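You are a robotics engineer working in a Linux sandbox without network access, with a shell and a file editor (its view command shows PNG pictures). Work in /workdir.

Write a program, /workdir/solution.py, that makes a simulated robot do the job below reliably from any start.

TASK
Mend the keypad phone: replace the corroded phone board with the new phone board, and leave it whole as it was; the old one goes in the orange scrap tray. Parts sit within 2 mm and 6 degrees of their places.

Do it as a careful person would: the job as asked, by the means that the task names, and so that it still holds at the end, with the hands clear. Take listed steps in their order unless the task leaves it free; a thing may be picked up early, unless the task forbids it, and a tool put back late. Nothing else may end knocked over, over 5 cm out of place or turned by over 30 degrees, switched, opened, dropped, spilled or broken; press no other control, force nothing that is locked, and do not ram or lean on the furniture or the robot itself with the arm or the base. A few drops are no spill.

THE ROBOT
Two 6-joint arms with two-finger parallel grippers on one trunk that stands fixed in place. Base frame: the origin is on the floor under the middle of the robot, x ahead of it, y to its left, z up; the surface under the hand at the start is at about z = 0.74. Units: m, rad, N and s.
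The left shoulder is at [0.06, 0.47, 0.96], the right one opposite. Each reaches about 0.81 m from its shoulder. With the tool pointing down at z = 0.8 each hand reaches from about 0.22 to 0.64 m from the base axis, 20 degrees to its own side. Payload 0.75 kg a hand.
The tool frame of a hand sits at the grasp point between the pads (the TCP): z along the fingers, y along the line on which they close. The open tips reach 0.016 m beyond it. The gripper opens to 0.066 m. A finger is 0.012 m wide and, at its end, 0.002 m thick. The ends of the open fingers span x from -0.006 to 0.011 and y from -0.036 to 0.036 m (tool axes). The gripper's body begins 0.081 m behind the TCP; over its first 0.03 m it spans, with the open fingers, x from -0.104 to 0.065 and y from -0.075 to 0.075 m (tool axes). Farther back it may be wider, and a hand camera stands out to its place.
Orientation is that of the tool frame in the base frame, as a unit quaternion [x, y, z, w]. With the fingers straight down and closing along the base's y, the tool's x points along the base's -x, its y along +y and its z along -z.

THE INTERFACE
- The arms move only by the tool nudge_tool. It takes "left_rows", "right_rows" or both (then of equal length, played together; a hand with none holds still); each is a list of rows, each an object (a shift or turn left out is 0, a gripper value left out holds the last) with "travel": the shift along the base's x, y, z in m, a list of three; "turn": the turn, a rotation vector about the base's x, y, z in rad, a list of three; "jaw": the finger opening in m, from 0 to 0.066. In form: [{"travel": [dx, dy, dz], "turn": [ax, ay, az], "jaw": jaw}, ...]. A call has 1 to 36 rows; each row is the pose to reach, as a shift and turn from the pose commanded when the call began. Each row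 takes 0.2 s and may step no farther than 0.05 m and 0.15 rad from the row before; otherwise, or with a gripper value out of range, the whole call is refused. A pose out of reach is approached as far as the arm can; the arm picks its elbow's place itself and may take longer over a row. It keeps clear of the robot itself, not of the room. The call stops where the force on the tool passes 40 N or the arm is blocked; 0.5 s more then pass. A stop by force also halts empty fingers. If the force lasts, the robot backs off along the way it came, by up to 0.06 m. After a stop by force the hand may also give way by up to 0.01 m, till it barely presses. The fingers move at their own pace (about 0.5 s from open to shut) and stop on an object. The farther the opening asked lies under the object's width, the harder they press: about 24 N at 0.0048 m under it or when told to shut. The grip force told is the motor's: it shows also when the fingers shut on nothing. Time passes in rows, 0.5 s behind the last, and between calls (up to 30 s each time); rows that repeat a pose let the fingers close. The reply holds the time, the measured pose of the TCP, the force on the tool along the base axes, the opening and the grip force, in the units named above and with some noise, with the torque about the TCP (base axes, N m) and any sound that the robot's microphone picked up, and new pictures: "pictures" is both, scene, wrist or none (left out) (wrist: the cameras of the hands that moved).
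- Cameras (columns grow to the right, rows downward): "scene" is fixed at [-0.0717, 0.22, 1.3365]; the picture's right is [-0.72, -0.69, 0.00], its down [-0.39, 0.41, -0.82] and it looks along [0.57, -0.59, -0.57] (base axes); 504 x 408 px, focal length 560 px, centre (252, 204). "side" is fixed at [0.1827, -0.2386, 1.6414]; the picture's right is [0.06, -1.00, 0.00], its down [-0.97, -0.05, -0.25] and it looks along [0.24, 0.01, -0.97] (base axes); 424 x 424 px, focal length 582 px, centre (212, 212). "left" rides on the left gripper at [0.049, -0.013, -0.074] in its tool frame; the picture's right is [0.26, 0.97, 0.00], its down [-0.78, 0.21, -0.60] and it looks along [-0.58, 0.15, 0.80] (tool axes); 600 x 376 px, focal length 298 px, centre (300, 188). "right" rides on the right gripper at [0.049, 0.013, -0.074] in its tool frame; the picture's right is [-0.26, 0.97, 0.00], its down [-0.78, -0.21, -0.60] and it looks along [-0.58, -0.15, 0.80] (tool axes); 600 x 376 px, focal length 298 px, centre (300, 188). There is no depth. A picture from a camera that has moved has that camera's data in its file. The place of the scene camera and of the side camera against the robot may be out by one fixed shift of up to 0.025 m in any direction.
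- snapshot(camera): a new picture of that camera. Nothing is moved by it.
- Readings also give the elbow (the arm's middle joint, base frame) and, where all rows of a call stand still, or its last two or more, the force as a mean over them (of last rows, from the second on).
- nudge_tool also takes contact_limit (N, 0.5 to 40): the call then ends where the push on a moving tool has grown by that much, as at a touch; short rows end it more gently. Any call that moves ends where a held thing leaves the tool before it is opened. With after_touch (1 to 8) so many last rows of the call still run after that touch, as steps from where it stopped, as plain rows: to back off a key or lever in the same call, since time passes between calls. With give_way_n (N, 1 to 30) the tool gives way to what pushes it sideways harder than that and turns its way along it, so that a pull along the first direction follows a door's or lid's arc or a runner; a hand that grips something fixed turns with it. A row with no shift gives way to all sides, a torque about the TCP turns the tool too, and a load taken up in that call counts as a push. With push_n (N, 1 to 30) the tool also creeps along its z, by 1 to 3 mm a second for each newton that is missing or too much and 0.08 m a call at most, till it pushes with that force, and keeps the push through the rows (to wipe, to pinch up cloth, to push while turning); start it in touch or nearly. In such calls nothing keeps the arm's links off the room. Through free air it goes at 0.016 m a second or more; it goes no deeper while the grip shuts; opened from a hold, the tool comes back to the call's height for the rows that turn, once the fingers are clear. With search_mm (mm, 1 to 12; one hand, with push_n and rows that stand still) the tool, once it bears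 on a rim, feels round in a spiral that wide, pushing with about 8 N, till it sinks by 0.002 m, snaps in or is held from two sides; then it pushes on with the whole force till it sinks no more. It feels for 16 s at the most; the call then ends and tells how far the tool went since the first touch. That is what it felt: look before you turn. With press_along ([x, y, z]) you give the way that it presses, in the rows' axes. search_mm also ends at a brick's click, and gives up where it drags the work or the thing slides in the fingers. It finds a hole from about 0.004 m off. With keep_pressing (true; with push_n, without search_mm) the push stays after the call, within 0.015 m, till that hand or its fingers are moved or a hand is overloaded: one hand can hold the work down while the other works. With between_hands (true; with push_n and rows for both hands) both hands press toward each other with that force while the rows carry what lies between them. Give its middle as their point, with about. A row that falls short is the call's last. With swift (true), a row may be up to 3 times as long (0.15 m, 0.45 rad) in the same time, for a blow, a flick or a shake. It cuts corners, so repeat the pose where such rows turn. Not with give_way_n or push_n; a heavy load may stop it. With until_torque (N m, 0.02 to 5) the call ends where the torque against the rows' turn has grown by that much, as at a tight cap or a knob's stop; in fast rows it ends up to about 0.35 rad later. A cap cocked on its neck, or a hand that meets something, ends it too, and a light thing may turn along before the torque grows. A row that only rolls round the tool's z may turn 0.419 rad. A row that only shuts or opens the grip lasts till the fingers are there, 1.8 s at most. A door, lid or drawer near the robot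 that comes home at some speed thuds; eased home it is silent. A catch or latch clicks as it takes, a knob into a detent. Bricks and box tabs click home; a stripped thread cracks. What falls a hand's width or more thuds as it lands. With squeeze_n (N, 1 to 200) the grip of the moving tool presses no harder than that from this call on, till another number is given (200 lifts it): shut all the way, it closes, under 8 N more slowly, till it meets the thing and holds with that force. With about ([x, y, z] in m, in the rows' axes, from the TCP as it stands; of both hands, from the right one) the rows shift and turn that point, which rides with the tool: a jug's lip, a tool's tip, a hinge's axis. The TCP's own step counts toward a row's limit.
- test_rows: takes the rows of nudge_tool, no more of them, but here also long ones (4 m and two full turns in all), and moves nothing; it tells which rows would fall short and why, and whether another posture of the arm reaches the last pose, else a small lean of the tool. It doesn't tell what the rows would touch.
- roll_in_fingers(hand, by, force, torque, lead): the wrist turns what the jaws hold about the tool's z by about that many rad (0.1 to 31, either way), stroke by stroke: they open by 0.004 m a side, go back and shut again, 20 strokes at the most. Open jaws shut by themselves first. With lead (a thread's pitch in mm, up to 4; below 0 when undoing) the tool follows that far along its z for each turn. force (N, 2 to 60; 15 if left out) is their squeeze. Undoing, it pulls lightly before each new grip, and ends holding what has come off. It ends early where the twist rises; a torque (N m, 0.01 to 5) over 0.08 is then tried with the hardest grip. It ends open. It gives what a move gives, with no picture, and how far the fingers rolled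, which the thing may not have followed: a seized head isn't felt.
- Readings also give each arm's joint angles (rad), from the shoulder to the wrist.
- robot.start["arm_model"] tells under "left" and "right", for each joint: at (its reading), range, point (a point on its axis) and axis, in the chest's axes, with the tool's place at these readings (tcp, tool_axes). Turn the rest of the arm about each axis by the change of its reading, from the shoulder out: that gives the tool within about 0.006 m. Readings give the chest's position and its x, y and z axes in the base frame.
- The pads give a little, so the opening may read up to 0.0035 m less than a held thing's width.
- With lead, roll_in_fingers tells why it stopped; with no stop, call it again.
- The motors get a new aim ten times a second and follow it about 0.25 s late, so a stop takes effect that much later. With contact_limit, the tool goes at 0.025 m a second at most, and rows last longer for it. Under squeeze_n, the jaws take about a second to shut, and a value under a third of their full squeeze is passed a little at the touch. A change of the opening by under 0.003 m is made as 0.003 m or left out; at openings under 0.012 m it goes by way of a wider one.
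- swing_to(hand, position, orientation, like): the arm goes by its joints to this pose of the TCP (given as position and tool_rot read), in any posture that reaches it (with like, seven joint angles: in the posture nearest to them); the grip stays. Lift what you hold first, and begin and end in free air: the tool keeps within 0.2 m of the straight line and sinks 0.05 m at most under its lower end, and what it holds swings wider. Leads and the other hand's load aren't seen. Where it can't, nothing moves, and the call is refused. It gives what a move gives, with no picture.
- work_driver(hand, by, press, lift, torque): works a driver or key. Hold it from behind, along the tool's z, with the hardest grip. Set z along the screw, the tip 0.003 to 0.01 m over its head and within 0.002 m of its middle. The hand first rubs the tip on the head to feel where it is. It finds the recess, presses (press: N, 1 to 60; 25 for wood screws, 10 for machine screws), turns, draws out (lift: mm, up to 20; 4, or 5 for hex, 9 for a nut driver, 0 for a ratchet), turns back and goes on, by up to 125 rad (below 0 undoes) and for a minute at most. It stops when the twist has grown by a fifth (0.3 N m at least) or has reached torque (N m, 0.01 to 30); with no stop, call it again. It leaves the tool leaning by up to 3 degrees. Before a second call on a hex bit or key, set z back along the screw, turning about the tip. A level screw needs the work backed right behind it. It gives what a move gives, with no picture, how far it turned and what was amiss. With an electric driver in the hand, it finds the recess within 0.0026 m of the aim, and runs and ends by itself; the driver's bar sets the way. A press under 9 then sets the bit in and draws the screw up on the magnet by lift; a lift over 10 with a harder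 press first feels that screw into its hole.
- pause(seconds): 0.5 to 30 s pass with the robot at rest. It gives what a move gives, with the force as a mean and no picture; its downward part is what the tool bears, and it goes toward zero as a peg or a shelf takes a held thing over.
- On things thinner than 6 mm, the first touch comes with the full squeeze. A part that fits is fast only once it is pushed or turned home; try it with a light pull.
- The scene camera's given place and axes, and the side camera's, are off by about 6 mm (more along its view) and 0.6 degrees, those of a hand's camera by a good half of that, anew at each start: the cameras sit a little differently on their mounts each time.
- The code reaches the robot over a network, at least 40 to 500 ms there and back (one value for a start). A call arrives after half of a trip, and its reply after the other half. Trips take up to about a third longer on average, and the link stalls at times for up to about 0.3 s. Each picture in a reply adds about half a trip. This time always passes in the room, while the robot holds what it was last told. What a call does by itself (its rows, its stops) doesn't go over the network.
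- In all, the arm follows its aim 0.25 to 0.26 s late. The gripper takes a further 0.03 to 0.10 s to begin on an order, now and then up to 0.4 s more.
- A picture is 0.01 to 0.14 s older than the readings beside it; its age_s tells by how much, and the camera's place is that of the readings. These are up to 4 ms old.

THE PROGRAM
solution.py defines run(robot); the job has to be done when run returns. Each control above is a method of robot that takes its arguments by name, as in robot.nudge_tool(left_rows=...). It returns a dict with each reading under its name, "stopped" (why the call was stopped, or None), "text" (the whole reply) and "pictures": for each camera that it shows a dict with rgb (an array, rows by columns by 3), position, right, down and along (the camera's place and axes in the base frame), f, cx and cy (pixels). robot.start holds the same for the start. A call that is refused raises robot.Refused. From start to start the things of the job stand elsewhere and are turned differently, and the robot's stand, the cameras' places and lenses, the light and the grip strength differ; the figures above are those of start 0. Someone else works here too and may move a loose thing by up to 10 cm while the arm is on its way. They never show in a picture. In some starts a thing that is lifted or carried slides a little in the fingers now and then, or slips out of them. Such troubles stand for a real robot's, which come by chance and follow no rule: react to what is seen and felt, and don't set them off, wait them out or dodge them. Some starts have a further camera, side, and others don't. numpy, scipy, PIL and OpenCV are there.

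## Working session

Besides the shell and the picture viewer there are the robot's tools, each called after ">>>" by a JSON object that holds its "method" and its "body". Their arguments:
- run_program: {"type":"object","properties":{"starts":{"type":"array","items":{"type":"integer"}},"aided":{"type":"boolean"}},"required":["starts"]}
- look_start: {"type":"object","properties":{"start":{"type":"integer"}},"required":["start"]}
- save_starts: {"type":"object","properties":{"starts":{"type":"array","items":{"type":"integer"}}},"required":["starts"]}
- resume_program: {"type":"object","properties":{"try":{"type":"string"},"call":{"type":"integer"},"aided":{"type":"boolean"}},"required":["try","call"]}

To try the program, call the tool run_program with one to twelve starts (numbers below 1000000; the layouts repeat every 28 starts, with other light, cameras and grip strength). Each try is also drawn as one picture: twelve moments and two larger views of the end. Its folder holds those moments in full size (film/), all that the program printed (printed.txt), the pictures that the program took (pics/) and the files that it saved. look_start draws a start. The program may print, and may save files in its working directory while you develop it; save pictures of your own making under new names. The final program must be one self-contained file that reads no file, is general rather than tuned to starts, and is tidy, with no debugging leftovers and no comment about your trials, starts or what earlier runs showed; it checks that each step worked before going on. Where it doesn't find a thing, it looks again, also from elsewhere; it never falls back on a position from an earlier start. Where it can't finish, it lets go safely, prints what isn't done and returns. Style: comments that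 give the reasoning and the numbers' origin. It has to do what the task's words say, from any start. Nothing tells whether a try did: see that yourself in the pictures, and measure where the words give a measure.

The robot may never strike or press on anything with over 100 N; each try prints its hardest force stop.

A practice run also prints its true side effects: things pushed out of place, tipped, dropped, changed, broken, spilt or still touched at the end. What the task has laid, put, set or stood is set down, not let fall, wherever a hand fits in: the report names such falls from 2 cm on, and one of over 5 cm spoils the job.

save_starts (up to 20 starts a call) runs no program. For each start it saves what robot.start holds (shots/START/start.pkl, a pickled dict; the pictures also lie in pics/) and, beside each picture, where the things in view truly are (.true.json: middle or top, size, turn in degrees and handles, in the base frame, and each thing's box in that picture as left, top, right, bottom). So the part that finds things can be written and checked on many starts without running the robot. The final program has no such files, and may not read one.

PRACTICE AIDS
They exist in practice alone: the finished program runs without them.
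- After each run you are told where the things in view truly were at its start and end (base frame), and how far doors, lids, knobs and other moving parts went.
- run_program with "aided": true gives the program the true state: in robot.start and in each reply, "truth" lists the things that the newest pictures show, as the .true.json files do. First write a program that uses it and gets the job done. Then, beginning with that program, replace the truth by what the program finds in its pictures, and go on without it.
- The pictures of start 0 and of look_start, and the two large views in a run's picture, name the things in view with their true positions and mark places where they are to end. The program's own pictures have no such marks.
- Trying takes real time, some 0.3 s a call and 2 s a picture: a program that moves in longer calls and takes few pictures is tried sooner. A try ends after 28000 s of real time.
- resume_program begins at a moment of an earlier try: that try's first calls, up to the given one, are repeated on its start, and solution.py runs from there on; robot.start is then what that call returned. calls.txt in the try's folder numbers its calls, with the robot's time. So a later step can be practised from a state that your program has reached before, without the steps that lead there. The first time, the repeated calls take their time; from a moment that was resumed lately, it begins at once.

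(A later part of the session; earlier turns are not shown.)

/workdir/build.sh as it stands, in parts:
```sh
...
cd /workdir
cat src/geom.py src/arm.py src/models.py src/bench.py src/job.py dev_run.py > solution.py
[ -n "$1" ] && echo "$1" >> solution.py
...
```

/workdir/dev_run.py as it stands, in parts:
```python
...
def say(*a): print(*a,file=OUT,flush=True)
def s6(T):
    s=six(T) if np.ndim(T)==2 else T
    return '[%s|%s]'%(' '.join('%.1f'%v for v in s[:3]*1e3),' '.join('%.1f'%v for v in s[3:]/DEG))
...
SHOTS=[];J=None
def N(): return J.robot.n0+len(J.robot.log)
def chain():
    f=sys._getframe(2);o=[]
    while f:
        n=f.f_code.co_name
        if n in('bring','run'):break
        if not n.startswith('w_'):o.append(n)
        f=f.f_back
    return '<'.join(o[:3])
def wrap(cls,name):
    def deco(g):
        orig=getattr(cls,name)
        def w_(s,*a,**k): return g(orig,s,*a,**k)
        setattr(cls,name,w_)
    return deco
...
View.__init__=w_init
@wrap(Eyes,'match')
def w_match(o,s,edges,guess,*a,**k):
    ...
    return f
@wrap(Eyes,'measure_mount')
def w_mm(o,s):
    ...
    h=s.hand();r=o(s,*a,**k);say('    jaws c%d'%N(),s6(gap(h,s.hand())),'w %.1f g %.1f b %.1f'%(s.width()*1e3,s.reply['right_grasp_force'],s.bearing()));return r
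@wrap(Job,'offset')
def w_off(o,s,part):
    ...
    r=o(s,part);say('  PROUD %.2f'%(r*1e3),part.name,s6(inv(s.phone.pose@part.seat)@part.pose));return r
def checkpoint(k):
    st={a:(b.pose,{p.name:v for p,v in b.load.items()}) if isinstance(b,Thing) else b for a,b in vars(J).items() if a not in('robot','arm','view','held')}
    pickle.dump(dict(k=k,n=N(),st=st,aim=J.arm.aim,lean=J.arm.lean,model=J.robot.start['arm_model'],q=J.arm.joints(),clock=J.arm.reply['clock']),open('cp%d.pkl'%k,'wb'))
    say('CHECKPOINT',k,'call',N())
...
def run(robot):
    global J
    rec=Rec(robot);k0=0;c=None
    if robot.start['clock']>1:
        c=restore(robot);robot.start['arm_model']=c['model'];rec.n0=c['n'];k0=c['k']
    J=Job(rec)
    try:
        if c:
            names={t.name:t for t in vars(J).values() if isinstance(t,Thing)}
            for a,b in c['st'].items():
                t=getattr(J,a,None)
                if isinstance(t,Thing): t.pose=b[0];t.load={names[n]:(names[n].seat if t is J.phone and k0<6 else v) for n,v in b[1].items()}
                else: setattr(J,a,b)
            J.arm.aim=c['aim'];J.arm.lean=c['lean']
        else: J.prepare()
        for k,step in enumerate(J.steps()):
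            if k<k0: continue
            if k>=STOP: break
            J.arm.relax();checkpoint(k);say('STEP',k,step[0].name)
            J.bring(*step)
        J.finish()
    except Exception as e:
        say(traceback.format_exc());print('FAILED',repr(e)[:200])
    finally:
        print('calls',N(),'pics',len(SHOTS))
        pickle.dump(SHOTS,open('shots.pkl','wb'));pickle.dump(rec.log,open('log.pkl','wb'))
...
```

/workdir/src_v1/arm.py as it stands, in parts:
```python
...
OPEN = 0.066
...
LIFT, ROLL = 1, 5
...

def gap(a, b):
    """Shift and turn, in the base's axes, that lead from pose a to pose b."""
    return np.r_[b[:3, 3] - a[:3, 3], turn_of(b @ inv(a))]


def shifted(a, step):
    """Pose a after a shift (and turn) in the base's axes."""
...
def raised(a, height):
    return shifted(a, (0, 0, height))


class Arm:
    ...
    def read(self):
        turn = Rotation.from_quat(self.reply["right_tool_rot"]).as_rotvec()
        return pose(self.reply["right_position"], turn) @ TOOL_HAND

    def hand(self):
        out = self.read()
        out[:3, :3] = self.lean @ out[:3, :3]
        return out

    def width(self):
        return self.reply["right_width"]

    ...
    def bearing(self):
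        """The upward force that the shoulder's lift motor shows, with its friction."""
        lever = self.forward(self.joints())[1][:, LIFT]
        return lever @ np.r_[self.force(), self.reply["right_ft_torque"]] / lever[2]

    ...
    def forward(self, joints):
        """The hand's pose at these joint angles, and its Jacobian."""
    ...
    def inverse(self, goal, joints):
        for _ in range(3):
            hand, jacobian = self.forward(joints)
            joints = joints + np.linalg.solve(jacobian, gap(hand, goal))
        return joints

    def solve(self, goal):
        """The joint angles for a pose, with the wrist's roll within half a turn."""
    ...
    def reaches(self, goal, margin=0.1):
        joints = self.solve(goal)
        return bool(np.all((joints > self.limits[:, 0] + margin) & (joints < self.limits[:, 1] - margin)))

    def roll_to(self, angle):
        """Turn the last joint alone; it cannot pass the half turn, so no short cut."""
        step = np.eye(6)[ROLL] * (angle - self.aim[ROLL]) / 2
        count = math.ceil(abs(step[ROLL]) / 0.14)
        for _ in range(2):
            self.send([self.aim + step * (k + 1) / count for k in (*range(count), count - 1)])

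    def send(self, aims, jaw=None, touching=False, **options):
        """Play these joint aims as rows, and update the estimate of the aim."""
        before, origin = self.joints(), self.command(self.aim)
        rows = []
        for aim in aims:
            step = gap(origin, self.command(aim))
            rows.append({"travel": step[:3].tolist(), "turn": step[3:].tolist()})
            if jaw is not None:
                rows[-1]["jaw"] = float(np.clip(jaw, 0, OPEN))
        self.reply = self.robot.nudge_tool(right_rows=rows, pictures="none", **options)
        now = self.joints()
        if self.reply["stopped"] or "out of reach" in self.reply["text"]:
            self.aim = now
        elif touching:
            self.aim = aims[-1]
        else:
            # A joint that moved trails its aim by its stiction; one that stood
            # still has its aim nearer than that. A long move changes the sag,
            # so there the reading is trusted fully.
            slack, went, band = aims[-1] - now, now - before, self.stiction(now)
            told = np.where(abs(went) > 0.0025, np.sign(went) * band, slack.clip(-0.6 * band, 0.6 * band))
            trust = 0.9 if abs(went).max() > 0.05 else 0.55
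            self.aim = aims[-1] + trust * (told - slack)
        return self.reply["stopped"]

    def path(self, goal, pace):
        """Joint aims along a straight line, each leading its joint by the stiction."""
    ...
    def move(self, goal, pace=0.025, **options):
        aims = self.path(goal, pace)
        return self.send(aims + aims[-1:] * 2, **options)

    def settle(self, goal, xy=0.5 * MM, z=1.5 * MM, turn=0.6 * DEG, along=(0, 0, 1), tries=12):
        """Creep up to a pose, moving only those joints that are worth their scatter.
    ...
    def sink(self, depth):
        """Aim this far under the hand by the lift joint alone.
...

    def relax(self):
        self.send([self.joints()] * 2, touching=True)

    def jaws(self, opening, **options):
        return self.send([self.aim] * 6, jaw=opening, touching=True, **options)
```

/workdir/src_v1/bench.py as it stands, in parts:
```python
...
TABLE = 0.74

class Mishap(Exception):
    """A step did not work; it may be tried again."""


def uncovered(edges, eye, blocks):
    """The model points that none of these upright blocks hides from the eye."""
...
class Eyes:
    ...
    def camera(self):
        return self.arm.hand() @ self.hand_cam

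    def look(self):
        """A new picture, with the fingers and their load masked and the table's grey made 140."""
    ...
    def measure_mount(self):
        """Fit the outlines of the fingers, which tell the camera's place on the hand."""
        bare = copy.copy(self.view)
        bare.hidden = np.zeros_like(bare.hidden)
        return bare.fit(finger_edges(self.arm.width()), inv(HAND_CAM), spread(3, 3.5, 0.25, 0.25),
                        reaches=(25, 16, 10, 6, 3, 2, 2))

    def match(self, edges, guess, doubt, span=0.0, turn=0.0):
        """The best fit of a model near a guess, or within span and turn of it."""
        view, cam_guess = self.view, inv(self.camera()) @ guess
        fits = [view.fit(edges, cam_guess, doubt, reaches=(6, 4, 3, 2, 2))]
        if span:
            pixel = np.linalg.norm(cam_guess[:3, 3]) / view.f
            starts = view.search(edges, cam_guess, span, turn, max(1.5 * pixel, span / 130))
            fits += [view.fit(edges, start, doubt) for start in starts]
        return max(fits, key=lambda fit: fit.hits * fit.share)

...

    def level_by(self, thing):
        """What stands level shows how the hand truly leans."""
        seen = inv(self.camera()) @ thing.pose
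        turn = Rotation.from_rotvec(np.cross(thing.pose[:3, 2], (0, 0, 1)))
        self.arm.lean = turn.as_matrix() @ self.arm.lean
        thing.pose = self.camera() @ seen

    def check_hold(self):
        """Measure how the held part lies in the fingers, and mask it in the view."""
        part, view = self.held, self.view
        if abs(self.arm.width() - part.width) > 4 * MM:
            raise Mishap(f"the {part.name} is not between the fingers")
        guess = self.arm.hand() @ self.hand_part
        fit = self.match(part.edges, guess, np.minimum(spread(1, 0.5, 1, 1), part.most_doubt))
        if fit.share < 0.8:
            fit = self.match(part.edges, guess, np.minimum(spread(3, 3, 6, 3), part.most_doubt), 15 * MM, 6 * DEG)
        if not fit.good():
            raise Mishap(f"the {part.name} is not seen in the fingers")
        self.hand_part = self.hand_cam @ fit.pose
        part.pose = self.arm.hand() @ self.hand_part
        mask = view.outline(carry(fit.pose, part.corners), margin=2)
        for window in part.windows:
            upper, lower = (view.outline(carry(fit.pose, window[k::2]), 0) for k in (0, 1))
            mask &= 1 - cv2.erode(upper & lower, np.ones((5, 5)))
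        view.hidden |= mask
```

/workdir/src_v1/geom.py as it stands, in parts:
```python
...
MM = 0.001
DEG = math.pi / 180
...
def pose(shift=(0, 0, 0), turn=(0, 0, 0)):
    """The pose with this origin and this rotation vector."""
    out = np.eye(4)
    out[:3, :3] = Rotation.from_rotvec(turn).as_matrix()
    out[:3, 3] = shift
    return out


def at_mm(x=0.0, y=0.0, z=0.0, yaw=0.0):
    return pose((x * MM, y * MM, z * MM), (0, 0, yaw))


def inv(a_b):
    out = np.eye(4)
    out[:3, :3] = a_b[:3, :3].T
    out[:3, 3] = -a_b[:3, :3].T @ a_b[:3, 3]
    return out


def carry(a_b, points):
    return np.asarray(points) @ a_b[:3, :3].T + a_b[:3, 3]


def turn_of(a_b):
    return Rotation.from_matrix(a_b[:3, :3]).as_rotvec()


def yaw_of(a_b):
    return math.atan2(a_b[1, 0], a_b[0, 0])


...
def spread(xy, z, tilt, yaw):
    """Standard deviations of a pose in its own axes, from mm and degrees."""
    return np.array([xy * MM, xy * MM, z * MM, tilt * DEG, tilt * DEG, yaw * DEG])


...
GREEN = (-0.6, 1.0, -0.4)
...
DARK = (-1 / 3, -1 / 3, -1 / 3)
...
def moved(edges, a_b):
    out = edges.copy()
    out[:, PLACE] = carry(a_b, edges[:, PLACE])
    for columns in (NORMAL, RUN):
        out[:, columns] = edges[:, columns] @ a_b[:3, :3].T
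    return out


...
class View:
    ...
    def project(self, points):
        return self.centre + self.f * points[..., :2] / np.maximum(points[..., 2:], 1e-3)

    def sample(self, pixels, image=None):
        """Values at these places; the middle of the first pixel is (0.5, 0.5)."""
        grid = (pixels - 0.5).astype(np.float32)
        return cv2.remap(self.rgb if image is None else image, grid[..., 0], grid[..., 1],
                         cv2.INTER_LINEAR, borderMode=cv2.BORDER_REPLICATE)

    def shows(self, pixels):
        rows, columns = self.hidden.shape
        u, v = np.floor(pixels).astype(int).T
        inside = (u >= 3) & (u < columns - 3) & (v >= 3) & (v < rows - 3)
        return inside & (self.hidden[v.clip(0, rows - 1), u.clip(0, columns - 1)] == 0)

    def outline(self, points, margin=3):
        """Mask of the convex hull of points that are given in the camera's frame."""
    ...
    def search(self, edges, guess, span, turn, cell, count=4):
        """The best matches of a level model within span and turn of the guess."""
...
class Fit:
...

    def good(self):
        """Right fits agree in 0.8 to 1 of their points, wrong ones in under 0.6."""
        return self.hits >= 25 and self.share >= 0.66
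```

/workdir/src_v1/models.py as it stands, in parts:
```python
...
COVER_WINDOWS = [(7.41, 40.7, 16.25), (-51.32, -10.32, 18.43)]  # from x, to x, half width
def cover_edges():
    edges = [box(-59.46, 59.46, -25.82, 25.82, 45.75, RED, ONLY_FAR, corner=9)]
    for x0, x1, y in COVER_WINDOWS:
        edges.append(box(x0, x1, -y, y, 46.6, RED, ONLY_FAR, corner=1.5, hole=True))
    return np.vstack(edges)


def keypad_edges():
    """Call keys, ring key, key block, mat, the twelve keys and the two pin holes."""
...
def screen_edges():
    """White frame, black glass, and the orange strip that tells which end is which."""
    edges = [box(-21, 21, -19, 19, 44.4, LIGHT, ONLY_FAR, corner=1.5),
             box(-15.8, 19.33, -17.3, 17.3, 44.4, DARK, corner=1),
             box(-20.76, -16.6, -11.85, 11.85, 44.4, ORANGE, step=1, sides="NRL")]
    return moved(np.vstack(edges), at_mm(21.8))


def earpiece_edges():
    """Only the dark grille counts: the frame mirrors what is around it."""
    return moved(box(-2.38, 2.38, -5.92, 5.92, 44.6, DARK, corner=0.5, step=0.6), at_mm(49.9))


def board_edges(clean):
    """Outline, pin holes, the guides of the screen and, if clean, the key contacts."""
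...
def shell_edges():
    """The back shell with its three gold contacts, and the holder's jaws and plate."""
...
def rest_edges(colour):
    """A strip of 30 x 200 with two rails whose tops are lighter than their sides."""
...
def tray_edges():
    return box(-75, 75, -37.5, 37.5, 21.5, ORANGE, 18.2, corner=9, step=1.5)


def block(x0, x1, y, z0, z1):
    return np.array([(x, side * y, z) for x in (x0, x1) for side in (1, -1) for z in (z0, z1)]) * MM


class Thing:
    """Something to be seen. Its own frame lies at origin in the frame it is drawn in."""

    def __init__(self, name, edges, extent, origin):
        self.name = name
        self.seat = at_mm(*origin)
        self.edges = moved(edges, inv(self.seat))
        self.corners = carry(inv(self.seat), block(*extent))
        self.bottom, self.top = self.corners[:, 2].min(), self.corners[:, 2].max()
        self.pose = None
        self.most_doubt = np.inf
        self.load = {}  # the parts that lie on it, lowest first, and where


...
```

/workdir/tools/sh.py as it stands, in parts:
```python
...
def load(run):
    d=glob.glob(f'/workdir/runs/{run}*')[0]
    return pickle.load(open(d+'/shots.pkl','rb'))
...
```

View /workdir/view/a.png

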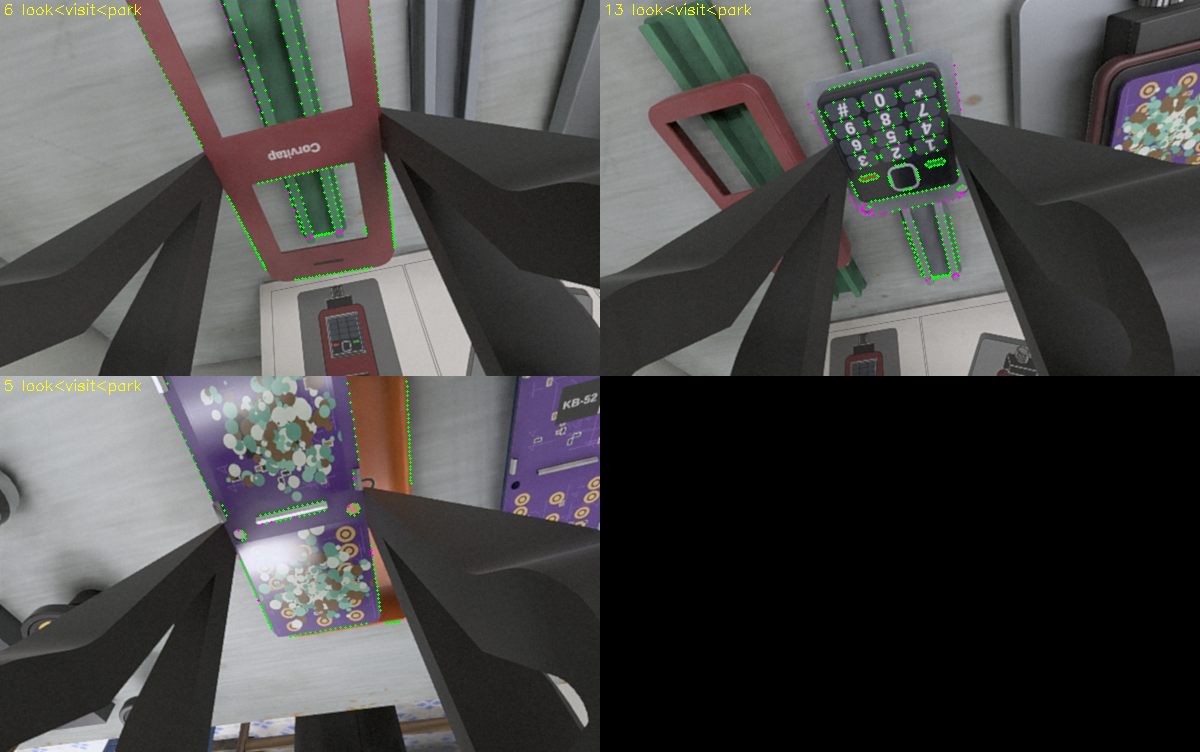

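```bash
cd /workdir && python3 - <<'E'
# ---- arm: stops raise
p='src/arm.py';s=open(p).read()
s=s.replace('''def gap(a, b):''','''class Mishap(Exception):
    """A step did not work; it may be tried again."""


def gap(a, b):''')
s=s.replace('''        return self.reply["stopped"]

    def path''','''        if self.reply["stopped"]:
            raise Mishap("a move was stopped: " + self.reply["stopped"])

    def path''')
s=s.replace("        return self.send(aims + aims[-1:] * 2, **options)","        self.send(aims + aims[-1:] * 2, **options)")
s=s.replace("        return self.send([self.aim] * 6, jaw=opening","        self.send([self.aim] * 6, jaw=opening")
s=s.replace('''    def relax(self):''','''    def press(self, depth):
        """Lower the aim straight down; on something firm each mm adds about 1.6 N."""
        self.send([self.inverse(raised(self.forward(self.aim)[0], -depth), self.aim)] * 3, touching=True)

    def relax(self):''')
open(p,'w').write(s)

p='src/models.py';s=open(p).read()
a=s.index("class Thing:")
s=s[:a]+'''def patch(x0, x1, y, z):
    """A grid of points on a level face, for sampling its colour."""
    return np.array([(x, w, z) for x in np.linspace(x0, x1, 20) for w in np.linspace(-y, y, 10)]) * MM


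def colourless(rgb):
    """The green and the blue rest have the grey one's shape, but over twice this chroma."""
    return np.median(np.ptp(rgb, axis=1) / rgb.max(1).clip(1)) < 0.25


def corroded(rgb):
    """Corrosion is pale green and brown; a sound board is purple, with more blue than green."""
    return np.mean(rgb[:, 1] > rgb[:, 2] + 3) > 0.15


class Thing:
    """Something to be seen. Its own frame lies at origin in the frame it is drawn in.

    tint: points and a test of their colours, for things that share their shape.
    """

    def __init__(self, name, edges, extent, origin=(0, 0, 0), tint=None):
        self.name = name
        self.seat = at_mm(*origin)
        self.edges = moved(edges, inv(self.seat))
        self.corners = carry(inv(self.seat), block(*extent))
        self.bottom, self.top = self.corners[:, 2].min(), self.corners[:, 2].max()
        self.tint = tint and (carry(inv(self.seat), tint[0]), tint[1])
        self.pose = None
        self.most_doubt = np.inf
        self.least_share = 0.66  # right fits agree in 0.8 to 1 of their points, wrong ones in under 0.6
        self.load = {}  # the parts that lie on it, lowest first, and where


class Part(Thing):
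    """A part of the phone. Its own frame lies where the finger ends grip it.

    width and squeeze: what the jaws meet (mm) and how hard they hold (N).
    guides: how far above its seat the part meets its pins, tabs or rim (mm).
    facing: the hand's turn against the part. With half a turn, the 0.104 m of
    the gripper's body point to the robot, clear of the leaflet behind the work.
    """

    def __init__(self, name, edges, extent, grip, width, squeeze, guides, facing, windows=(), tint=None):
        super().__init__(name, edges, extent, grip, tint)
        self.width, self.squeeze, self.guides = width * MM, squeeze, guides * MM
        self.facing = facing
        self.windows = [carry(inv(self.seat), block(*w, extent[4] - 2, extent[4])) for w in windows]
        self.taken_from = None


def make_parts():
    """The old board, the new board, the screen, the earpiece, the keypad and the cover."""
    boards = [Part(name, board_edges(clean), (-54.3, 55.7, 21.5, 36, 41), (-4.5, 0, 36.3), 43, 15, 4.5, math.pi,
                   tint=(patch(6, 38, 14, 39), lambda rgb, clean=clean: corroded(rgb) != clean))
              for name, clean in (("old board", False), ("new board", True))]
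    screen = Part("screen", screen_edges(), (0.8, 42.8, 19, 39, 44.4), (21.8, 0, 40.2), 38, 15, 1.5, math.pi)
    earpiece = Part("earpiece", earpiece_edges(), (45.9, 53.9, 8, 39, 44.6), (50.7, 0, 41.8), 16, 10, 2, math.pi)
    # The grille is too small to tell its height and tilt, so these stay as they were known.
    # Its two long sides alone make 0.75 of its points, and any dark stripe has those.
    earpiece.most_doubt, earpiece.least_share = spread(9, 0.05, 0.1, 9), 0.85
    keypad = Part("keypad", keypad_edges(), (-52.8, -1.2, 21.5, 39, 46.6), (-29, 0, 42.2), 34.8, 15, 3, 0)
    cover = Part("front cover", cover_edges(), (-59.5, 59.5, 25.9, 34.2, 46.6), (0, 0, 39.5), 51.8, 24, 3, 0,
                 COVER_WINDOWS)
    return *boards, screen, earpiece, keypad, cover
'''
open(p,'w').write(s)

p='src/geom.py';s=open(p).read()
a=s.index("    def good(self):")
s=s[:a].rstrip()+"\n"
open(p,'w').write(s)

p='src/bench.py';s=open(p).read()
s=s.replace('''class Mishap(Exception):
    """A step did not work; it may be tried again."""


''','')
a=s.index("    def match(self");b=s.index("    def level_by")
s=s[:a]+'''    def accepts(self, thing, fit):
        if fit.hits < 25 or fit.share < thing.least_share:
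            return False
        if not thing.tint:
            return True
        points, test = thing.tint
        pixels = self.view.project(carry(fit.pose, points))
        pixels = pixels[self.view.shows(pixels)]
        return len(pixels) < 40 or test(self.view.sample(pixels[None])[0])

    def match(self, thing, edges, guess, doubt, span=0.0, turn=0.0):
        """The best fit of a model near a guess, or within span and turn of it, if any."""
        view, cam_guess = self.view, inv(self.camera()) @ guess
        doubt = np.minimum(doubt, thing.most_doubt)
        fits = [view.fit(edges, cam_guess, doubt, reaches=(6, 4, 3, 2, 2))]
        if span:
            pixel = np.linalg.norm(cam_guess[:3, 3]) / view.f
            starts = view.search(edges, cam_guess, span, turn, max(1.5 * pixel, span / 130))
            fits += [view.fit(edges, start, doubt) for start in starts]
        return max((fit for fit in fits if self.accepts(thing, fit)), key=lambda fit: fit.hits * fit.share, default=None)

    def edges_of(self, thing, without=()):
        """What shows of a thing and of the parts on it; those named in without only hide."""
        eye = (inv(thing.pose) @ self.camera())[:3, 3]
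        layers = [(thing, np.eye(4)), *thing.load.items()]
        blocks = [carry(spot, layer.corners) for layer, spot in layers]
        return np.vstack([uncovered(moved(layer.edges, spot), eye, blocks[k + 1:])
                          for k, (layer, spot) in enumerate(layers) if layer not in without])

    def measure(self, thing, doubt, span=0.0, turn=0.0, without=()):
        """Update a thing's pose from the newest picture; tells whether it was seen."""
        fit = self.match(thing, self.edges_of(thing, without), thing.pose, doubt, span, turn)
        if fit:
            thing.pose = self.camera() @ fit.pose
        return fit is not None

'''+s[b:]
a=s.index("    def check_hold")
s=s[:a]+'''    def grips(self, part):
        """The pads give by about 0.8 mm; on anything else the jaws stop farther off."""
        return -2.5 * MM < self.arm.width() - part.width < 1.2 * MM

    def check_hold(self):
        """Measure how the held part lies in the fingers, and mask it in the view."""
        part, view = self.held, self.view
        if not self.grips(part):
            raise Mishap(f"the {part.name} is not between the fingers")
        guess = self.arm.hand() @ self.hand_part
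        fit = self.match(part, part.edges, guess, spread(1, 0.5, 1, 1))
        if not fit or fit.share < 0.8:
            fit = self.match(part, part.edges, guess, spread(3, 3, 6, 3), 15 * MM, 6 * DEG)
        if not fit:
            raise Mishap(f"the {part.name} is not seen in the fingers")
        self.hand_part = self.hand_cam @ fit.pose
        part.pose = self.arm.hand() @ self.hand_part
        mask = view.outline(carry(fit.pose, part.corners), margin=2)
        for window in part.windows:
            upper, lower = (view.outline(carry(fit.pose, window[k::2]), 0) for k in (0, 1))
            mask &= 1 - cv2.erode(upper & lower, np.ones((5, 5)))
        view.hidden |= mask
'''
open(p,'w').write(s)
E
cat > src/job.py <<'E'


# ---------------------------------------------------------------- the job
# Heights over the table for crossing it. The phone, the tallest thing, stands
# 46.6 mm high, and the arm strays up to 4 mm from a path.
CARRY, EMPTY, SEEK, SURVEY = 54 * MM, 70 * MM, 130 * MM, 190 * MM
ROUGH, FINE = spread(3, 3, 1.5, 2), spread(2, 1, 0.3, 2)
# A held board hides what lies under it, so its goal is viewed from this far aside.
PAST_BOARD = at_mm(-30, 55)


def upright(a):
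    """The level pose with the same origin and yaw."""
    return pose(a[:3, 3], (0, 0, yaw_of(a)))


class Job(Eyes):
    def __init__(self, robot):
        super().__init__(robot)
        self.old, self.new, self.screen, self.earpiece, self.keypad, self.cover = make_parts()
        self.on_board = (self.screen, self.earpiece, self.keypad)
        self.phone = Thing("phone", shell_edges(), (-84, 84, 48, 0, 37))
        self.phone.load = {part: part.seat for part in (self.old, *self.on_board, self.cover)}
        self.green = Thing("green rest", rest_edges(GREEN), (-100, 100, 15, 0, 12))
        self.grey = Thing("grey rest", rest_edges(DARK), (-100, 100, 15, 0, 12), tint=(patch(-95, 95, 11, 10), colourless))
        self.tray = Thing("scrap tray", tray_edges(), (-75, 75, 37.5, 0, 22))
        self.table = TABLE
        self.leaflet = math.inf

    # ---- getting about

    def room(self, hand):
        """How far the gripper's body stays from the leaflet, which leans back by 23 degrees."""
        body = carry(hand, block(-62, 108, 75, 97, 97))
        return np.min(self.leaflet + 0.42 * (body[:, 2] - self.table) - body[:, 0])

    def travel(self, goal, height=None):
        """Go up, then across to over the goal, so that nothing is swept aside."""
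        arm = self.arm
        if height is None:
            height = EMPTY
            if self.held:
                height = CARRY + goal[2, 3] - carry(goal @ self.hand_part, self.held.corners)[:, 2].min()
        goal = raised(goal, self.table + height - goal[2, 3])
        if not arm.reaches(goal, margin=0.02):
            raise Mishap("the hand does not reach its goal")
        rise = goal[2, 3] - arm.hand()[2, 3]
        if rise > 3 * MM:
            arm.move(raised(arm.hand(), rise), pace=0.01)
        roll = arm.solve(goal)[ROLL]
        if abs(roll - arm.aim[ROLL]) > 1.5:
            # The gripper's body sweeps a circle of 0.13 m, so roll well short of the leaflet.
            arm.move(shifted(arm.hand(), (min(self.leaflet - 0.14 - arm.hand()[0, 3], 0), 0, 0.01)))
            arm.roll_to(np.clip(roll, -2.9, 2.9))
        if rise < -20 * MM:
            arm.move(raised(goal, 20 * MM))
        arm.move(goal)

    def clear_left_arm(self):
        shift = np.array([0.28, 0.22, 1.0]) - self.robot.start["left_position"]
        rows = [{"travel": (shift * k / 10).tolist()} for k in range(1, 11)]
        self.robot.nudge_tool(left_rows=rows, pictures="none")

    def survey(self):
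        """Find the things from high over the table, and the camera's place on the hand."""
        heights = {self.phone: 0, self.new: 12 * MM - self.new.bottom, self.grey: 0, self.green: 0, self.tray: 0}
        mounts, missing = [], list(heights)
        for x, y in ((0.37, -0.3), (0.37, -0.12), (0.37, -0.42), (0.41, -0.22), (0.33, -0.2), (0.41, -0.02)):
            self.arm.move(pose((x, y, TABLE + SURVEY)), jaw=OPEN)
            self.look()
            mounts.append(self.measure_mount())
            self.hand_cam = inv(max(mounts, key=lambda fit: fit.hits).pose)
            for thing in missing[:]:
                thing.pose = pose((0.46, y, self.table + heights[thing]))
                if self.measure(thing, spread(3, 6, 2, 2), 0.16, 25 * DEG):
                    missing.remove(thing)
                    if thing is self.phone:
                        self.level_by_phone()
                        self.leaflet = thing.pose[0, 3] + 0.102
                    thing.pose = upright(thing.pose)
            if not missing and len(mounts) > 1:
                return
        raise Mishap("not found: " + ", ".join(thing.name for thing in missing))

    def level_by_phone(self):
        self.level_by(self.phone)
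        self.table = self.phone.pose[2, 3]

    def spot(self, thing, doubt, span, turn):
        """Measure a thing; what lies on a rest may have been moved, so it does not count."""
        return self.measure(thing, doubt, span, turn, without=() if thing is self.phone else thing.load)

    def visit(self, thing, stand):
        """Bring the hand over a place that is given in a thing's frame, and measure the thing."""
        for _ in range(4):
            expected = thing.pose
            self.travel(upright(expected) @ stand())
            self.look()
            if not self.spot(thing, ROUGH, 15 * MM, 8 * DEG):
                self.seek(thing)
            elif np.linalg.norm(gap(expected, thing.pose)[:2]) < 15 * MM:
                return
        raise Mishap(f"the {thing.name} is not seen from near by")

    def seek(self, thing):
        """Look around for a thing that was moved or has fallen."""
        last, begin = upright(thing.pose), self.arm.hand()
        levels, turns = [last[2, 3]], [30 * DEG]
        if isinstance(thing, Part):
            # It may lie on the table, on a rest or on the phone, turned any way.
            levels = [self.table - thing.bottom + level * MM for level in (0, 12, 39)]
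            turns.append(math.pi)
        for turn in turns:
            for shift in ((0, 0), (-40, 70), (-40, -70), (-100, 0), (60, 0), (-100, 90), (-100, -90), (50, 90), (50, -90)):
                goal = shifted(begin, upright(begin)[:3, :2] @ shift * MM)
                goal = shifted(goal, (min(self.room(goal) - 0.01, 0), 0, 0))
                if not self.arm.reaches(goal):
                    continue
                self.travel(goal, None if self.held else SEEK)
                self.look()
                for level in levels:
                    thing.pose = raised(last, level - last[2, 3])
                    if self.spot(thing, spread(3, 6, 5, 3), 0.12, turn):
                        return
        thing.pose = last
        raise Mishap(f"the {thing.name} is not found")

    # ---- taking and setting down

    def facing(self, part):
        """The hand's pose in a part's frame for gripping it; the usual way round if it can be."""
        for yaw in (part.facing, part.facing + math.pi):
            goal = upright(part.pose) @ at_mm(yaw=yaw)
            if self.arm.reaches(goal) and self.room(goal) > 0:
                return at_mm(yaw=yaw)
        raise Mishap(f"the {part.name} lies where the hand cannot take it")

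    def sight(self, part, span=0.0):
        """Look at a part under the fingers; in the phone, the phone gives its height."""
        self.look()
        if part in self.phone.load:
            spot = inv(self.phone.pose) @ part.pose
            self.measure(self.phone, FINE)
            part.pose = self.phone.pose @ spot
        if not self.measure(part, FINE, span, 5 * DEG):
            raise Mishap(f"the {part.name} is not seen under the fingers")

    def locate(self, part):
        phone = self.phone
        if part in phone.load:
            part.pose = phone.pose @ phone.load[part]
            self.visit(phone, lambda: phone.load[part] @ self.facing(part))
            self.level_by_phone()
            part.pose = phone.pose @ phone.load[part]
            if self.measure(part, FINE, 3 * MM, 5 * DEG):
                return
            del phone.load[part]
        self.visit(part, lambda: self.facing(part))

    def pick(self, part):
        arm = self.arm
        self.locate(part)
        facing, hover = self.facing(part), part.top + 4 * MM
        arm.move(raised(part.pose @ facing, hover + 2 * MM), jaw=part.width + 9 * MM, pace=0.01)
        self.sight(part, 3 * MM)
        arm.settle(raised(part.pose @ facing, hover), xy=1 * MM)
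        arm.move(raised(part.pose @ facing, 1.5 * MM), pace=0.003)
        for _ in range(5):
            arm.settle(part.pose @ facing, xy=0.8 * MM, z=0.35 * MM)
            arm.relax()
            self.sight(part)
            if np.all(abs(gap(arm.hand(), part.pose @ facing)[:3]) < (1.2 * MM, 1.2 * MM, 0.5 * MM)):
                break
        arm.jaws(0, squeeze_n=part.squeeze)
        if not self.grips(part):
            raise Mishap(f"the fingers did not close on the {part.name}")
        self.held, self.hand_part = part, inv(arm.hand()) @ part.pose
        part.taken_from, start = part.pose, arm.hand()
        for height in (4 * MM, 8 * MM):
            arm.move(raised(start, height), pace=0.002)
        self.look()
        for host in (self.phone, self.green, self.grey):
            host.load.pop(part, None)

    def lower(self, force, most):
        """Sink until something bears the held part; in free air the arm shows up to 1.6 N."""
        begin, depth = self.arm.hand()[2, 3], 1.5 * MM
        while self.arm.bearing() < force:
            before = self.arm.hand()[2, 3]
            if begin - before > most or depth > 10 * MM:
                raise Mishap(f"nothing bears the {self.held.name}")
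            self.arm.sink(depth)
            depth = 1.5 * MM + max(depth - (before - self.arm.hand()[2, 3]), 0)

    def let_go(self):
        part, self.held = self.held, None
        part.pose = self.arm.hand() @ self.hand_part
        self.arm.relax()
        self.arm.jaws(part.width + 8 * MM)
        self.arm.move(raised(self.arm.hand(), part.top + 8 * MM), pace=0.003)

    def set_down(self, place):
        """Lower the held part by feel to a place that the hand is over."""
        arm = self.arm
        goal = place @ inv(self.hand_part)
        arm.move(shifted(goal, arm.arc() * 9 * MM), pace=0.01)
        arm.settle(shifted(goal, arm.arc() * 5 * MM), xy=1.5 * MM, turn=1 * DEG, along=arm.arc())
        self.lower(2.2, 25 * MM)
        self.let_go()

    def bare_place(self, part):
        """A place on the table near the phone, with room for the fingers around it."""
        def clearance(place):
            things = (self.phone, self.green, self.grey, self.tray, self.new)
            return min(np.linalg.norm((abs(carry(inv(t.pose), place[:3, 3])) - abs(t.corners).max(0))[:2].clip(0))
                       for t in things)
        places = [upright(self.phone.pose) @ at_mm(x, y, -part.bottom / MM)
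                  for x in (-110, -135, -160) for y in (-40, -65, 40, 65, -90, 90)]
        return max(places, key=lambda place: min(clearance(place), 24 * MM))

    def park(self, part, host, x=0, level=0):
        """Set the held part down on a host, at x along it (mm), or on the table."""
        if host:
            spot = at_mm(x, 0, level - part.bottom / MM)
            self.visit(host, lambda: spot @ inv(self.hand_part) @ (PAST_BOARD if part is self.old else np.eye(4)))
            place = upright(host.pose) @ spot
        else:
            place = self.bare_place(part)
        self.travel(place @ inv(self.hand_part))
        self.set_down(place)
        self.look()
        if not self.measure(part, spread(2, 1, 1, 2), 5 * MM, 5 * DEG):
            raise Mishap(f"the {part.name} is not where it was set down")
        if host:
            host.load[part] = inv(upright(host.pose)) @ part.pose

    # ---- fitting

    def see_seat(self, part):
        """Measure the phone by what carries the part: the board, or else the shell."""
        self.look()
        if not self.measure(self.phone, FINE, without=(part, self.phone) if part in self.on_board else (part,)):
            raise Mishap(f"the seat of the {part.name} is not seen")

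    def seated(self, part):
        """A part that has caught on a guide stands at least 2 mm high there, a board 3 mm."""
        off = inv(self.phone.pose @ part.seat) @ part.pose
        proud = np.max(carry(off, part.corners)[:, 2] - part.corners[:, 2])
        return proud < (2.2 * MM if part is self.new else 1.1 * MM) and np.all(abs(off[:2, 3]) < 1.8 * MM)

    def line_up(self, part, bias):
        """Hold the part 2 mm over its guides, on the arc that leads into them; gives its height."""
        arm = self.arm
        for _ in range(5):
            self.see_seat(part)
            arc = arm.arc()
            entry = self.phone.pose @ part.seat @ at_mm(*bias, part.guides / MM)
            off = gap(entry, part.pose)
            if np.all(abs(np.r_[off[:2] - arc[:2] * off[2], off[2:]]) < (0.5 * MM, 0.5 * MM, 3.5 * MM, *[1 * DEG] * 3)):
                break
            goal = shifted(entry, arc * 2 * MM) @ inv(self.hand_part)
            if off[2] < 0.5 * MM:
                arm.move(raised(arm.hand(), 3 * MM - off[2]), pace=0.002)
            arm.settle(goal, xy=1.5 * MM, turn=0.45 * DEG, along=arc, tries=4)
            arm.settle(goal, xy=0.3 * MM, z=1 * MM, turn=0.9 * DEG, along=arc)
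        return gap(entry, arm.hand() @ self.hand_part)[2]

    def snap_home(self):
        """Press the cover until its tabs snap; such fits take 6 to 24 N."""
        for _ in range(24):
            self.arm.press(1.5 * MM)
            if self.arm.reply.get("heard"):
                return True
            if self.arm.bearing() > 27:
                break
        return False

    def fit_in(self, part):
        arm, phone = self.arm, self.phone
        self.visit(phone, lambda: part.seat @ inv(self.hand_part) @ (PAST_BOARD if part is self.new else np.eye(4)))
        self.level_by_phone()
        if part is self.new:
            self.travel(phone.pose @ part.seat @ inv(self.hand_part))
        arm.move(raised(phone.pose @ part.seat @ inv(self.hand_part), part.guides + 5 * MM), pace=0.004)
        # The keypad's edge passes close by a bar of the board that has no lead-in.
        # So it is aimed short, and the cones of its pins draw it into place.
        aim = (-0.8 * (part is self.keypad), 0)
        for bias in ((0, 0), (0, 0), (0.6, 0), (-0.6, 0), (0, 0.6), (0, -0.6), (1.2, 0), (-1.2, 0)):
            arm.sink(self.line_up(part, np.add(aim, bias)) + 1.5 * MM)
            self.lower(4, 10 * MM)
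            self.see_seat(part)
            if part is self.cover:
                if gap(phone.pose @ part.seat, part.pose)[2] < 1.6 * MM and self.snap_home():
                    break
            elif self.seated(part):
                break
        else:
            raise Mishap(f"the {part.name} does not go into its seat")
        self.let_go()
        phone.load[part] = inv(phone.pose) @ part.pose
        self.check_seat(part)

    def check_seat(self, part):
        """Look at a part that lies free in the phone, and note where it lies."""
        phone = self.phone
        self.see_seat(part)
        part.pose = phone.pose @ phone.load[part]
        seen = self.measure(part, spread(2, 1, 2, 2), 3 * MM, 3 * DEG)
        spot = phone.load[part] = inv(phone.pose) @ part.pose
        if not (seen and self.seated(part)):
            raise Mishap(f"the {part.name} does not lie in its seat")
        phone.load[part] = pose((*spot[:2, 3], part.seat[2, 3]), (0, 0, yaw_of(spot)))

    # ---- the steps, and what to do when one fails

    def steps(self):
        """The parts come out from the top down, and go back in from the bottom up."""
        out = [(self.cover, self.green, -10, 12), (self.keypad, self.grey, -50, 12), (self.earpiece, None),
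               (self.screen, self.grey, 25, 12), (self.old, self.tray, -4.5, 4)]
        return ([("take out", self.park, *step) for step in out]
                + [("fit", self.fit_in, part) for part in (self.new, *self.on_board, self.cover)])

    def recover(self, part, give_up_hold):
        """Get the hand free: put back what it still holds if need be, else open and rise."""
        arm = self.arm
        arm.relax()
        if self.held and self.grips(part):
            if give_up_hold:
                self.travel(upright(part.taken_from) @ inv(self.hand_part))
                self.set_down(upright(part.taken_from))
            return
        if self.held:
            self.held = None
            part.pose = arm.hand() @ self.hand_part
        arm.jaws(max(arm.width(), part.width + 9 * MM))
        self.travel(arm.hand())

    def bring(self, action, part, *where):
        failures = 0
        while True:
            try:
                if failures:
                    self.recover(part, give_up_hold=failures % 2 == 0)
                if not self.held:
                    self.pick(part)
                return action(part, *where)
            except Mishap as mishap:
                print(mishap)
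                failures += 1
                if failures == 6:
                    raise

    def prepare(self):
        self.clear_left_arm()
        self.survey()

    def finish(self):
        self.arm.move(raised(self.arm.hand(), 0.08))
E
python3 - <<'E'
p='/workdir/dev_run.py';s=open(p).read()
a=s.index("@wrap(Eyes,'match')");b=s.index("@wrap(Eyes,'measure_mount')")
s=s[:a]+'''FITS=[]
@wrap(Eyes,'accepts')
def w_acc(o,s,th,f):
    r=o(s,th,f);FITS.append((f,r));return r
@wrap(Eyes,'match')
def w_match(o,s,th,edges,guess,*a,**k):
    FITS.clear();t=time.process_time();r=o(s,th,edges,guess,*a,**k)
    f=r or max((f for f,_ in FITS),key=lambda f:f.hits*f.share);T=s.camera()@f.pose
    SHOTS[-1]['fits'].append((edges.astype(np.float32),f.pose,np.packbits(s.view.hidden)));SHOTS[-1]['gain']=s.gain
    say('  #%d c%d %s %s %d %.2f'%(len(SHOTS)-1,N(),chain(),th.name,f.hits,f.share),'' if r else 'BAD','d',s6(inv(guess)@T),'hand',s6(np.r_[carry(inv(T),s.arm.hand()[:3,3]),turn_of(inv(T)@s.arm.hand()@at_mm(yaw=math.pi*(s.arm.hand()[0,0]*T[0,0]<0)))]),'sd',s6(f.doubt),'%.1fs'%(time.process_time()-t))
    return r
'''+s[b:]
a=s.index("@wrap(Job,'offset')");b=s.index("def checkpoint")
s=s[:a]+'''@wrap(Arm,'press')
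def w_press(o,s,d):
    h=s.hand();r=o(s,d);say('    press c%d'%N(),s6(gap(h,s.hand())),'b %.1f'%s.bearing());return r
@wrap(Job,'see_seat')
def w_off(o,s,part):
    r=o(s,part)
    if s.held: say('  OFF c%d'%N(),part.name,s6(inv(s.phone.pose@part.seat)@part.pose),'b %.1f'%s.arm.bearing())
@wrap(Job,'seated')
def w_seated(o,s,part):
    r=o(s,part);off=inv(s.phone.pose@part.seat)@part.pose
    say('  SEATED',r,'held' if s.held else 'free','%.2f'%(1e3*np.max(carry(off,part.corners)[:,2]-part.corners[:,2])),part.name,s6(off));return r
_print=print
def print(*a,**k):
    if 'file' not in k: say('PRINT c%d'%N(),*a)
    _print(*a,**k)
'''+s[b:]
s=s.replace("names[n]:(names[n].seat if t is J.phone and k0<6 else v)","names[n]:v")
s=s.replace("step[0].name)","step[2].name)").replace("J.bring(*step)","J.bring(*step[1:])")
s=s.replace("if a not in('robot','arm','view','held')","if a not in('robot','arm','view','held','on_board')")
s=s.replace("if n in('bring','run'):break","if n in('bring','run'):break\n        if n=='<lambda>' or n=='<genexpr>': f=f.f_back;continue")
open(p,'w').write(s)
E
./build.sh && python3 -c "
import pickle
exec(open('solution.py').read().split('# ======== dev')[0])
class R: start=pickle.load(open('shots/0/start.pkl','rb'))
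Job(R).steps()"; cat build.sh
```

```text
#!/bin/bash
cd /workdir
cat src/geom.py src/arm.py src/models.py src/bench.py src/job.py dev_run.py > solution.py
[ -n "$1" ] && echo "$1" >> solution.py
python3 -m py_compile solution.py && python3 -m pyflakes solution.py 2>/dev/null | head
```

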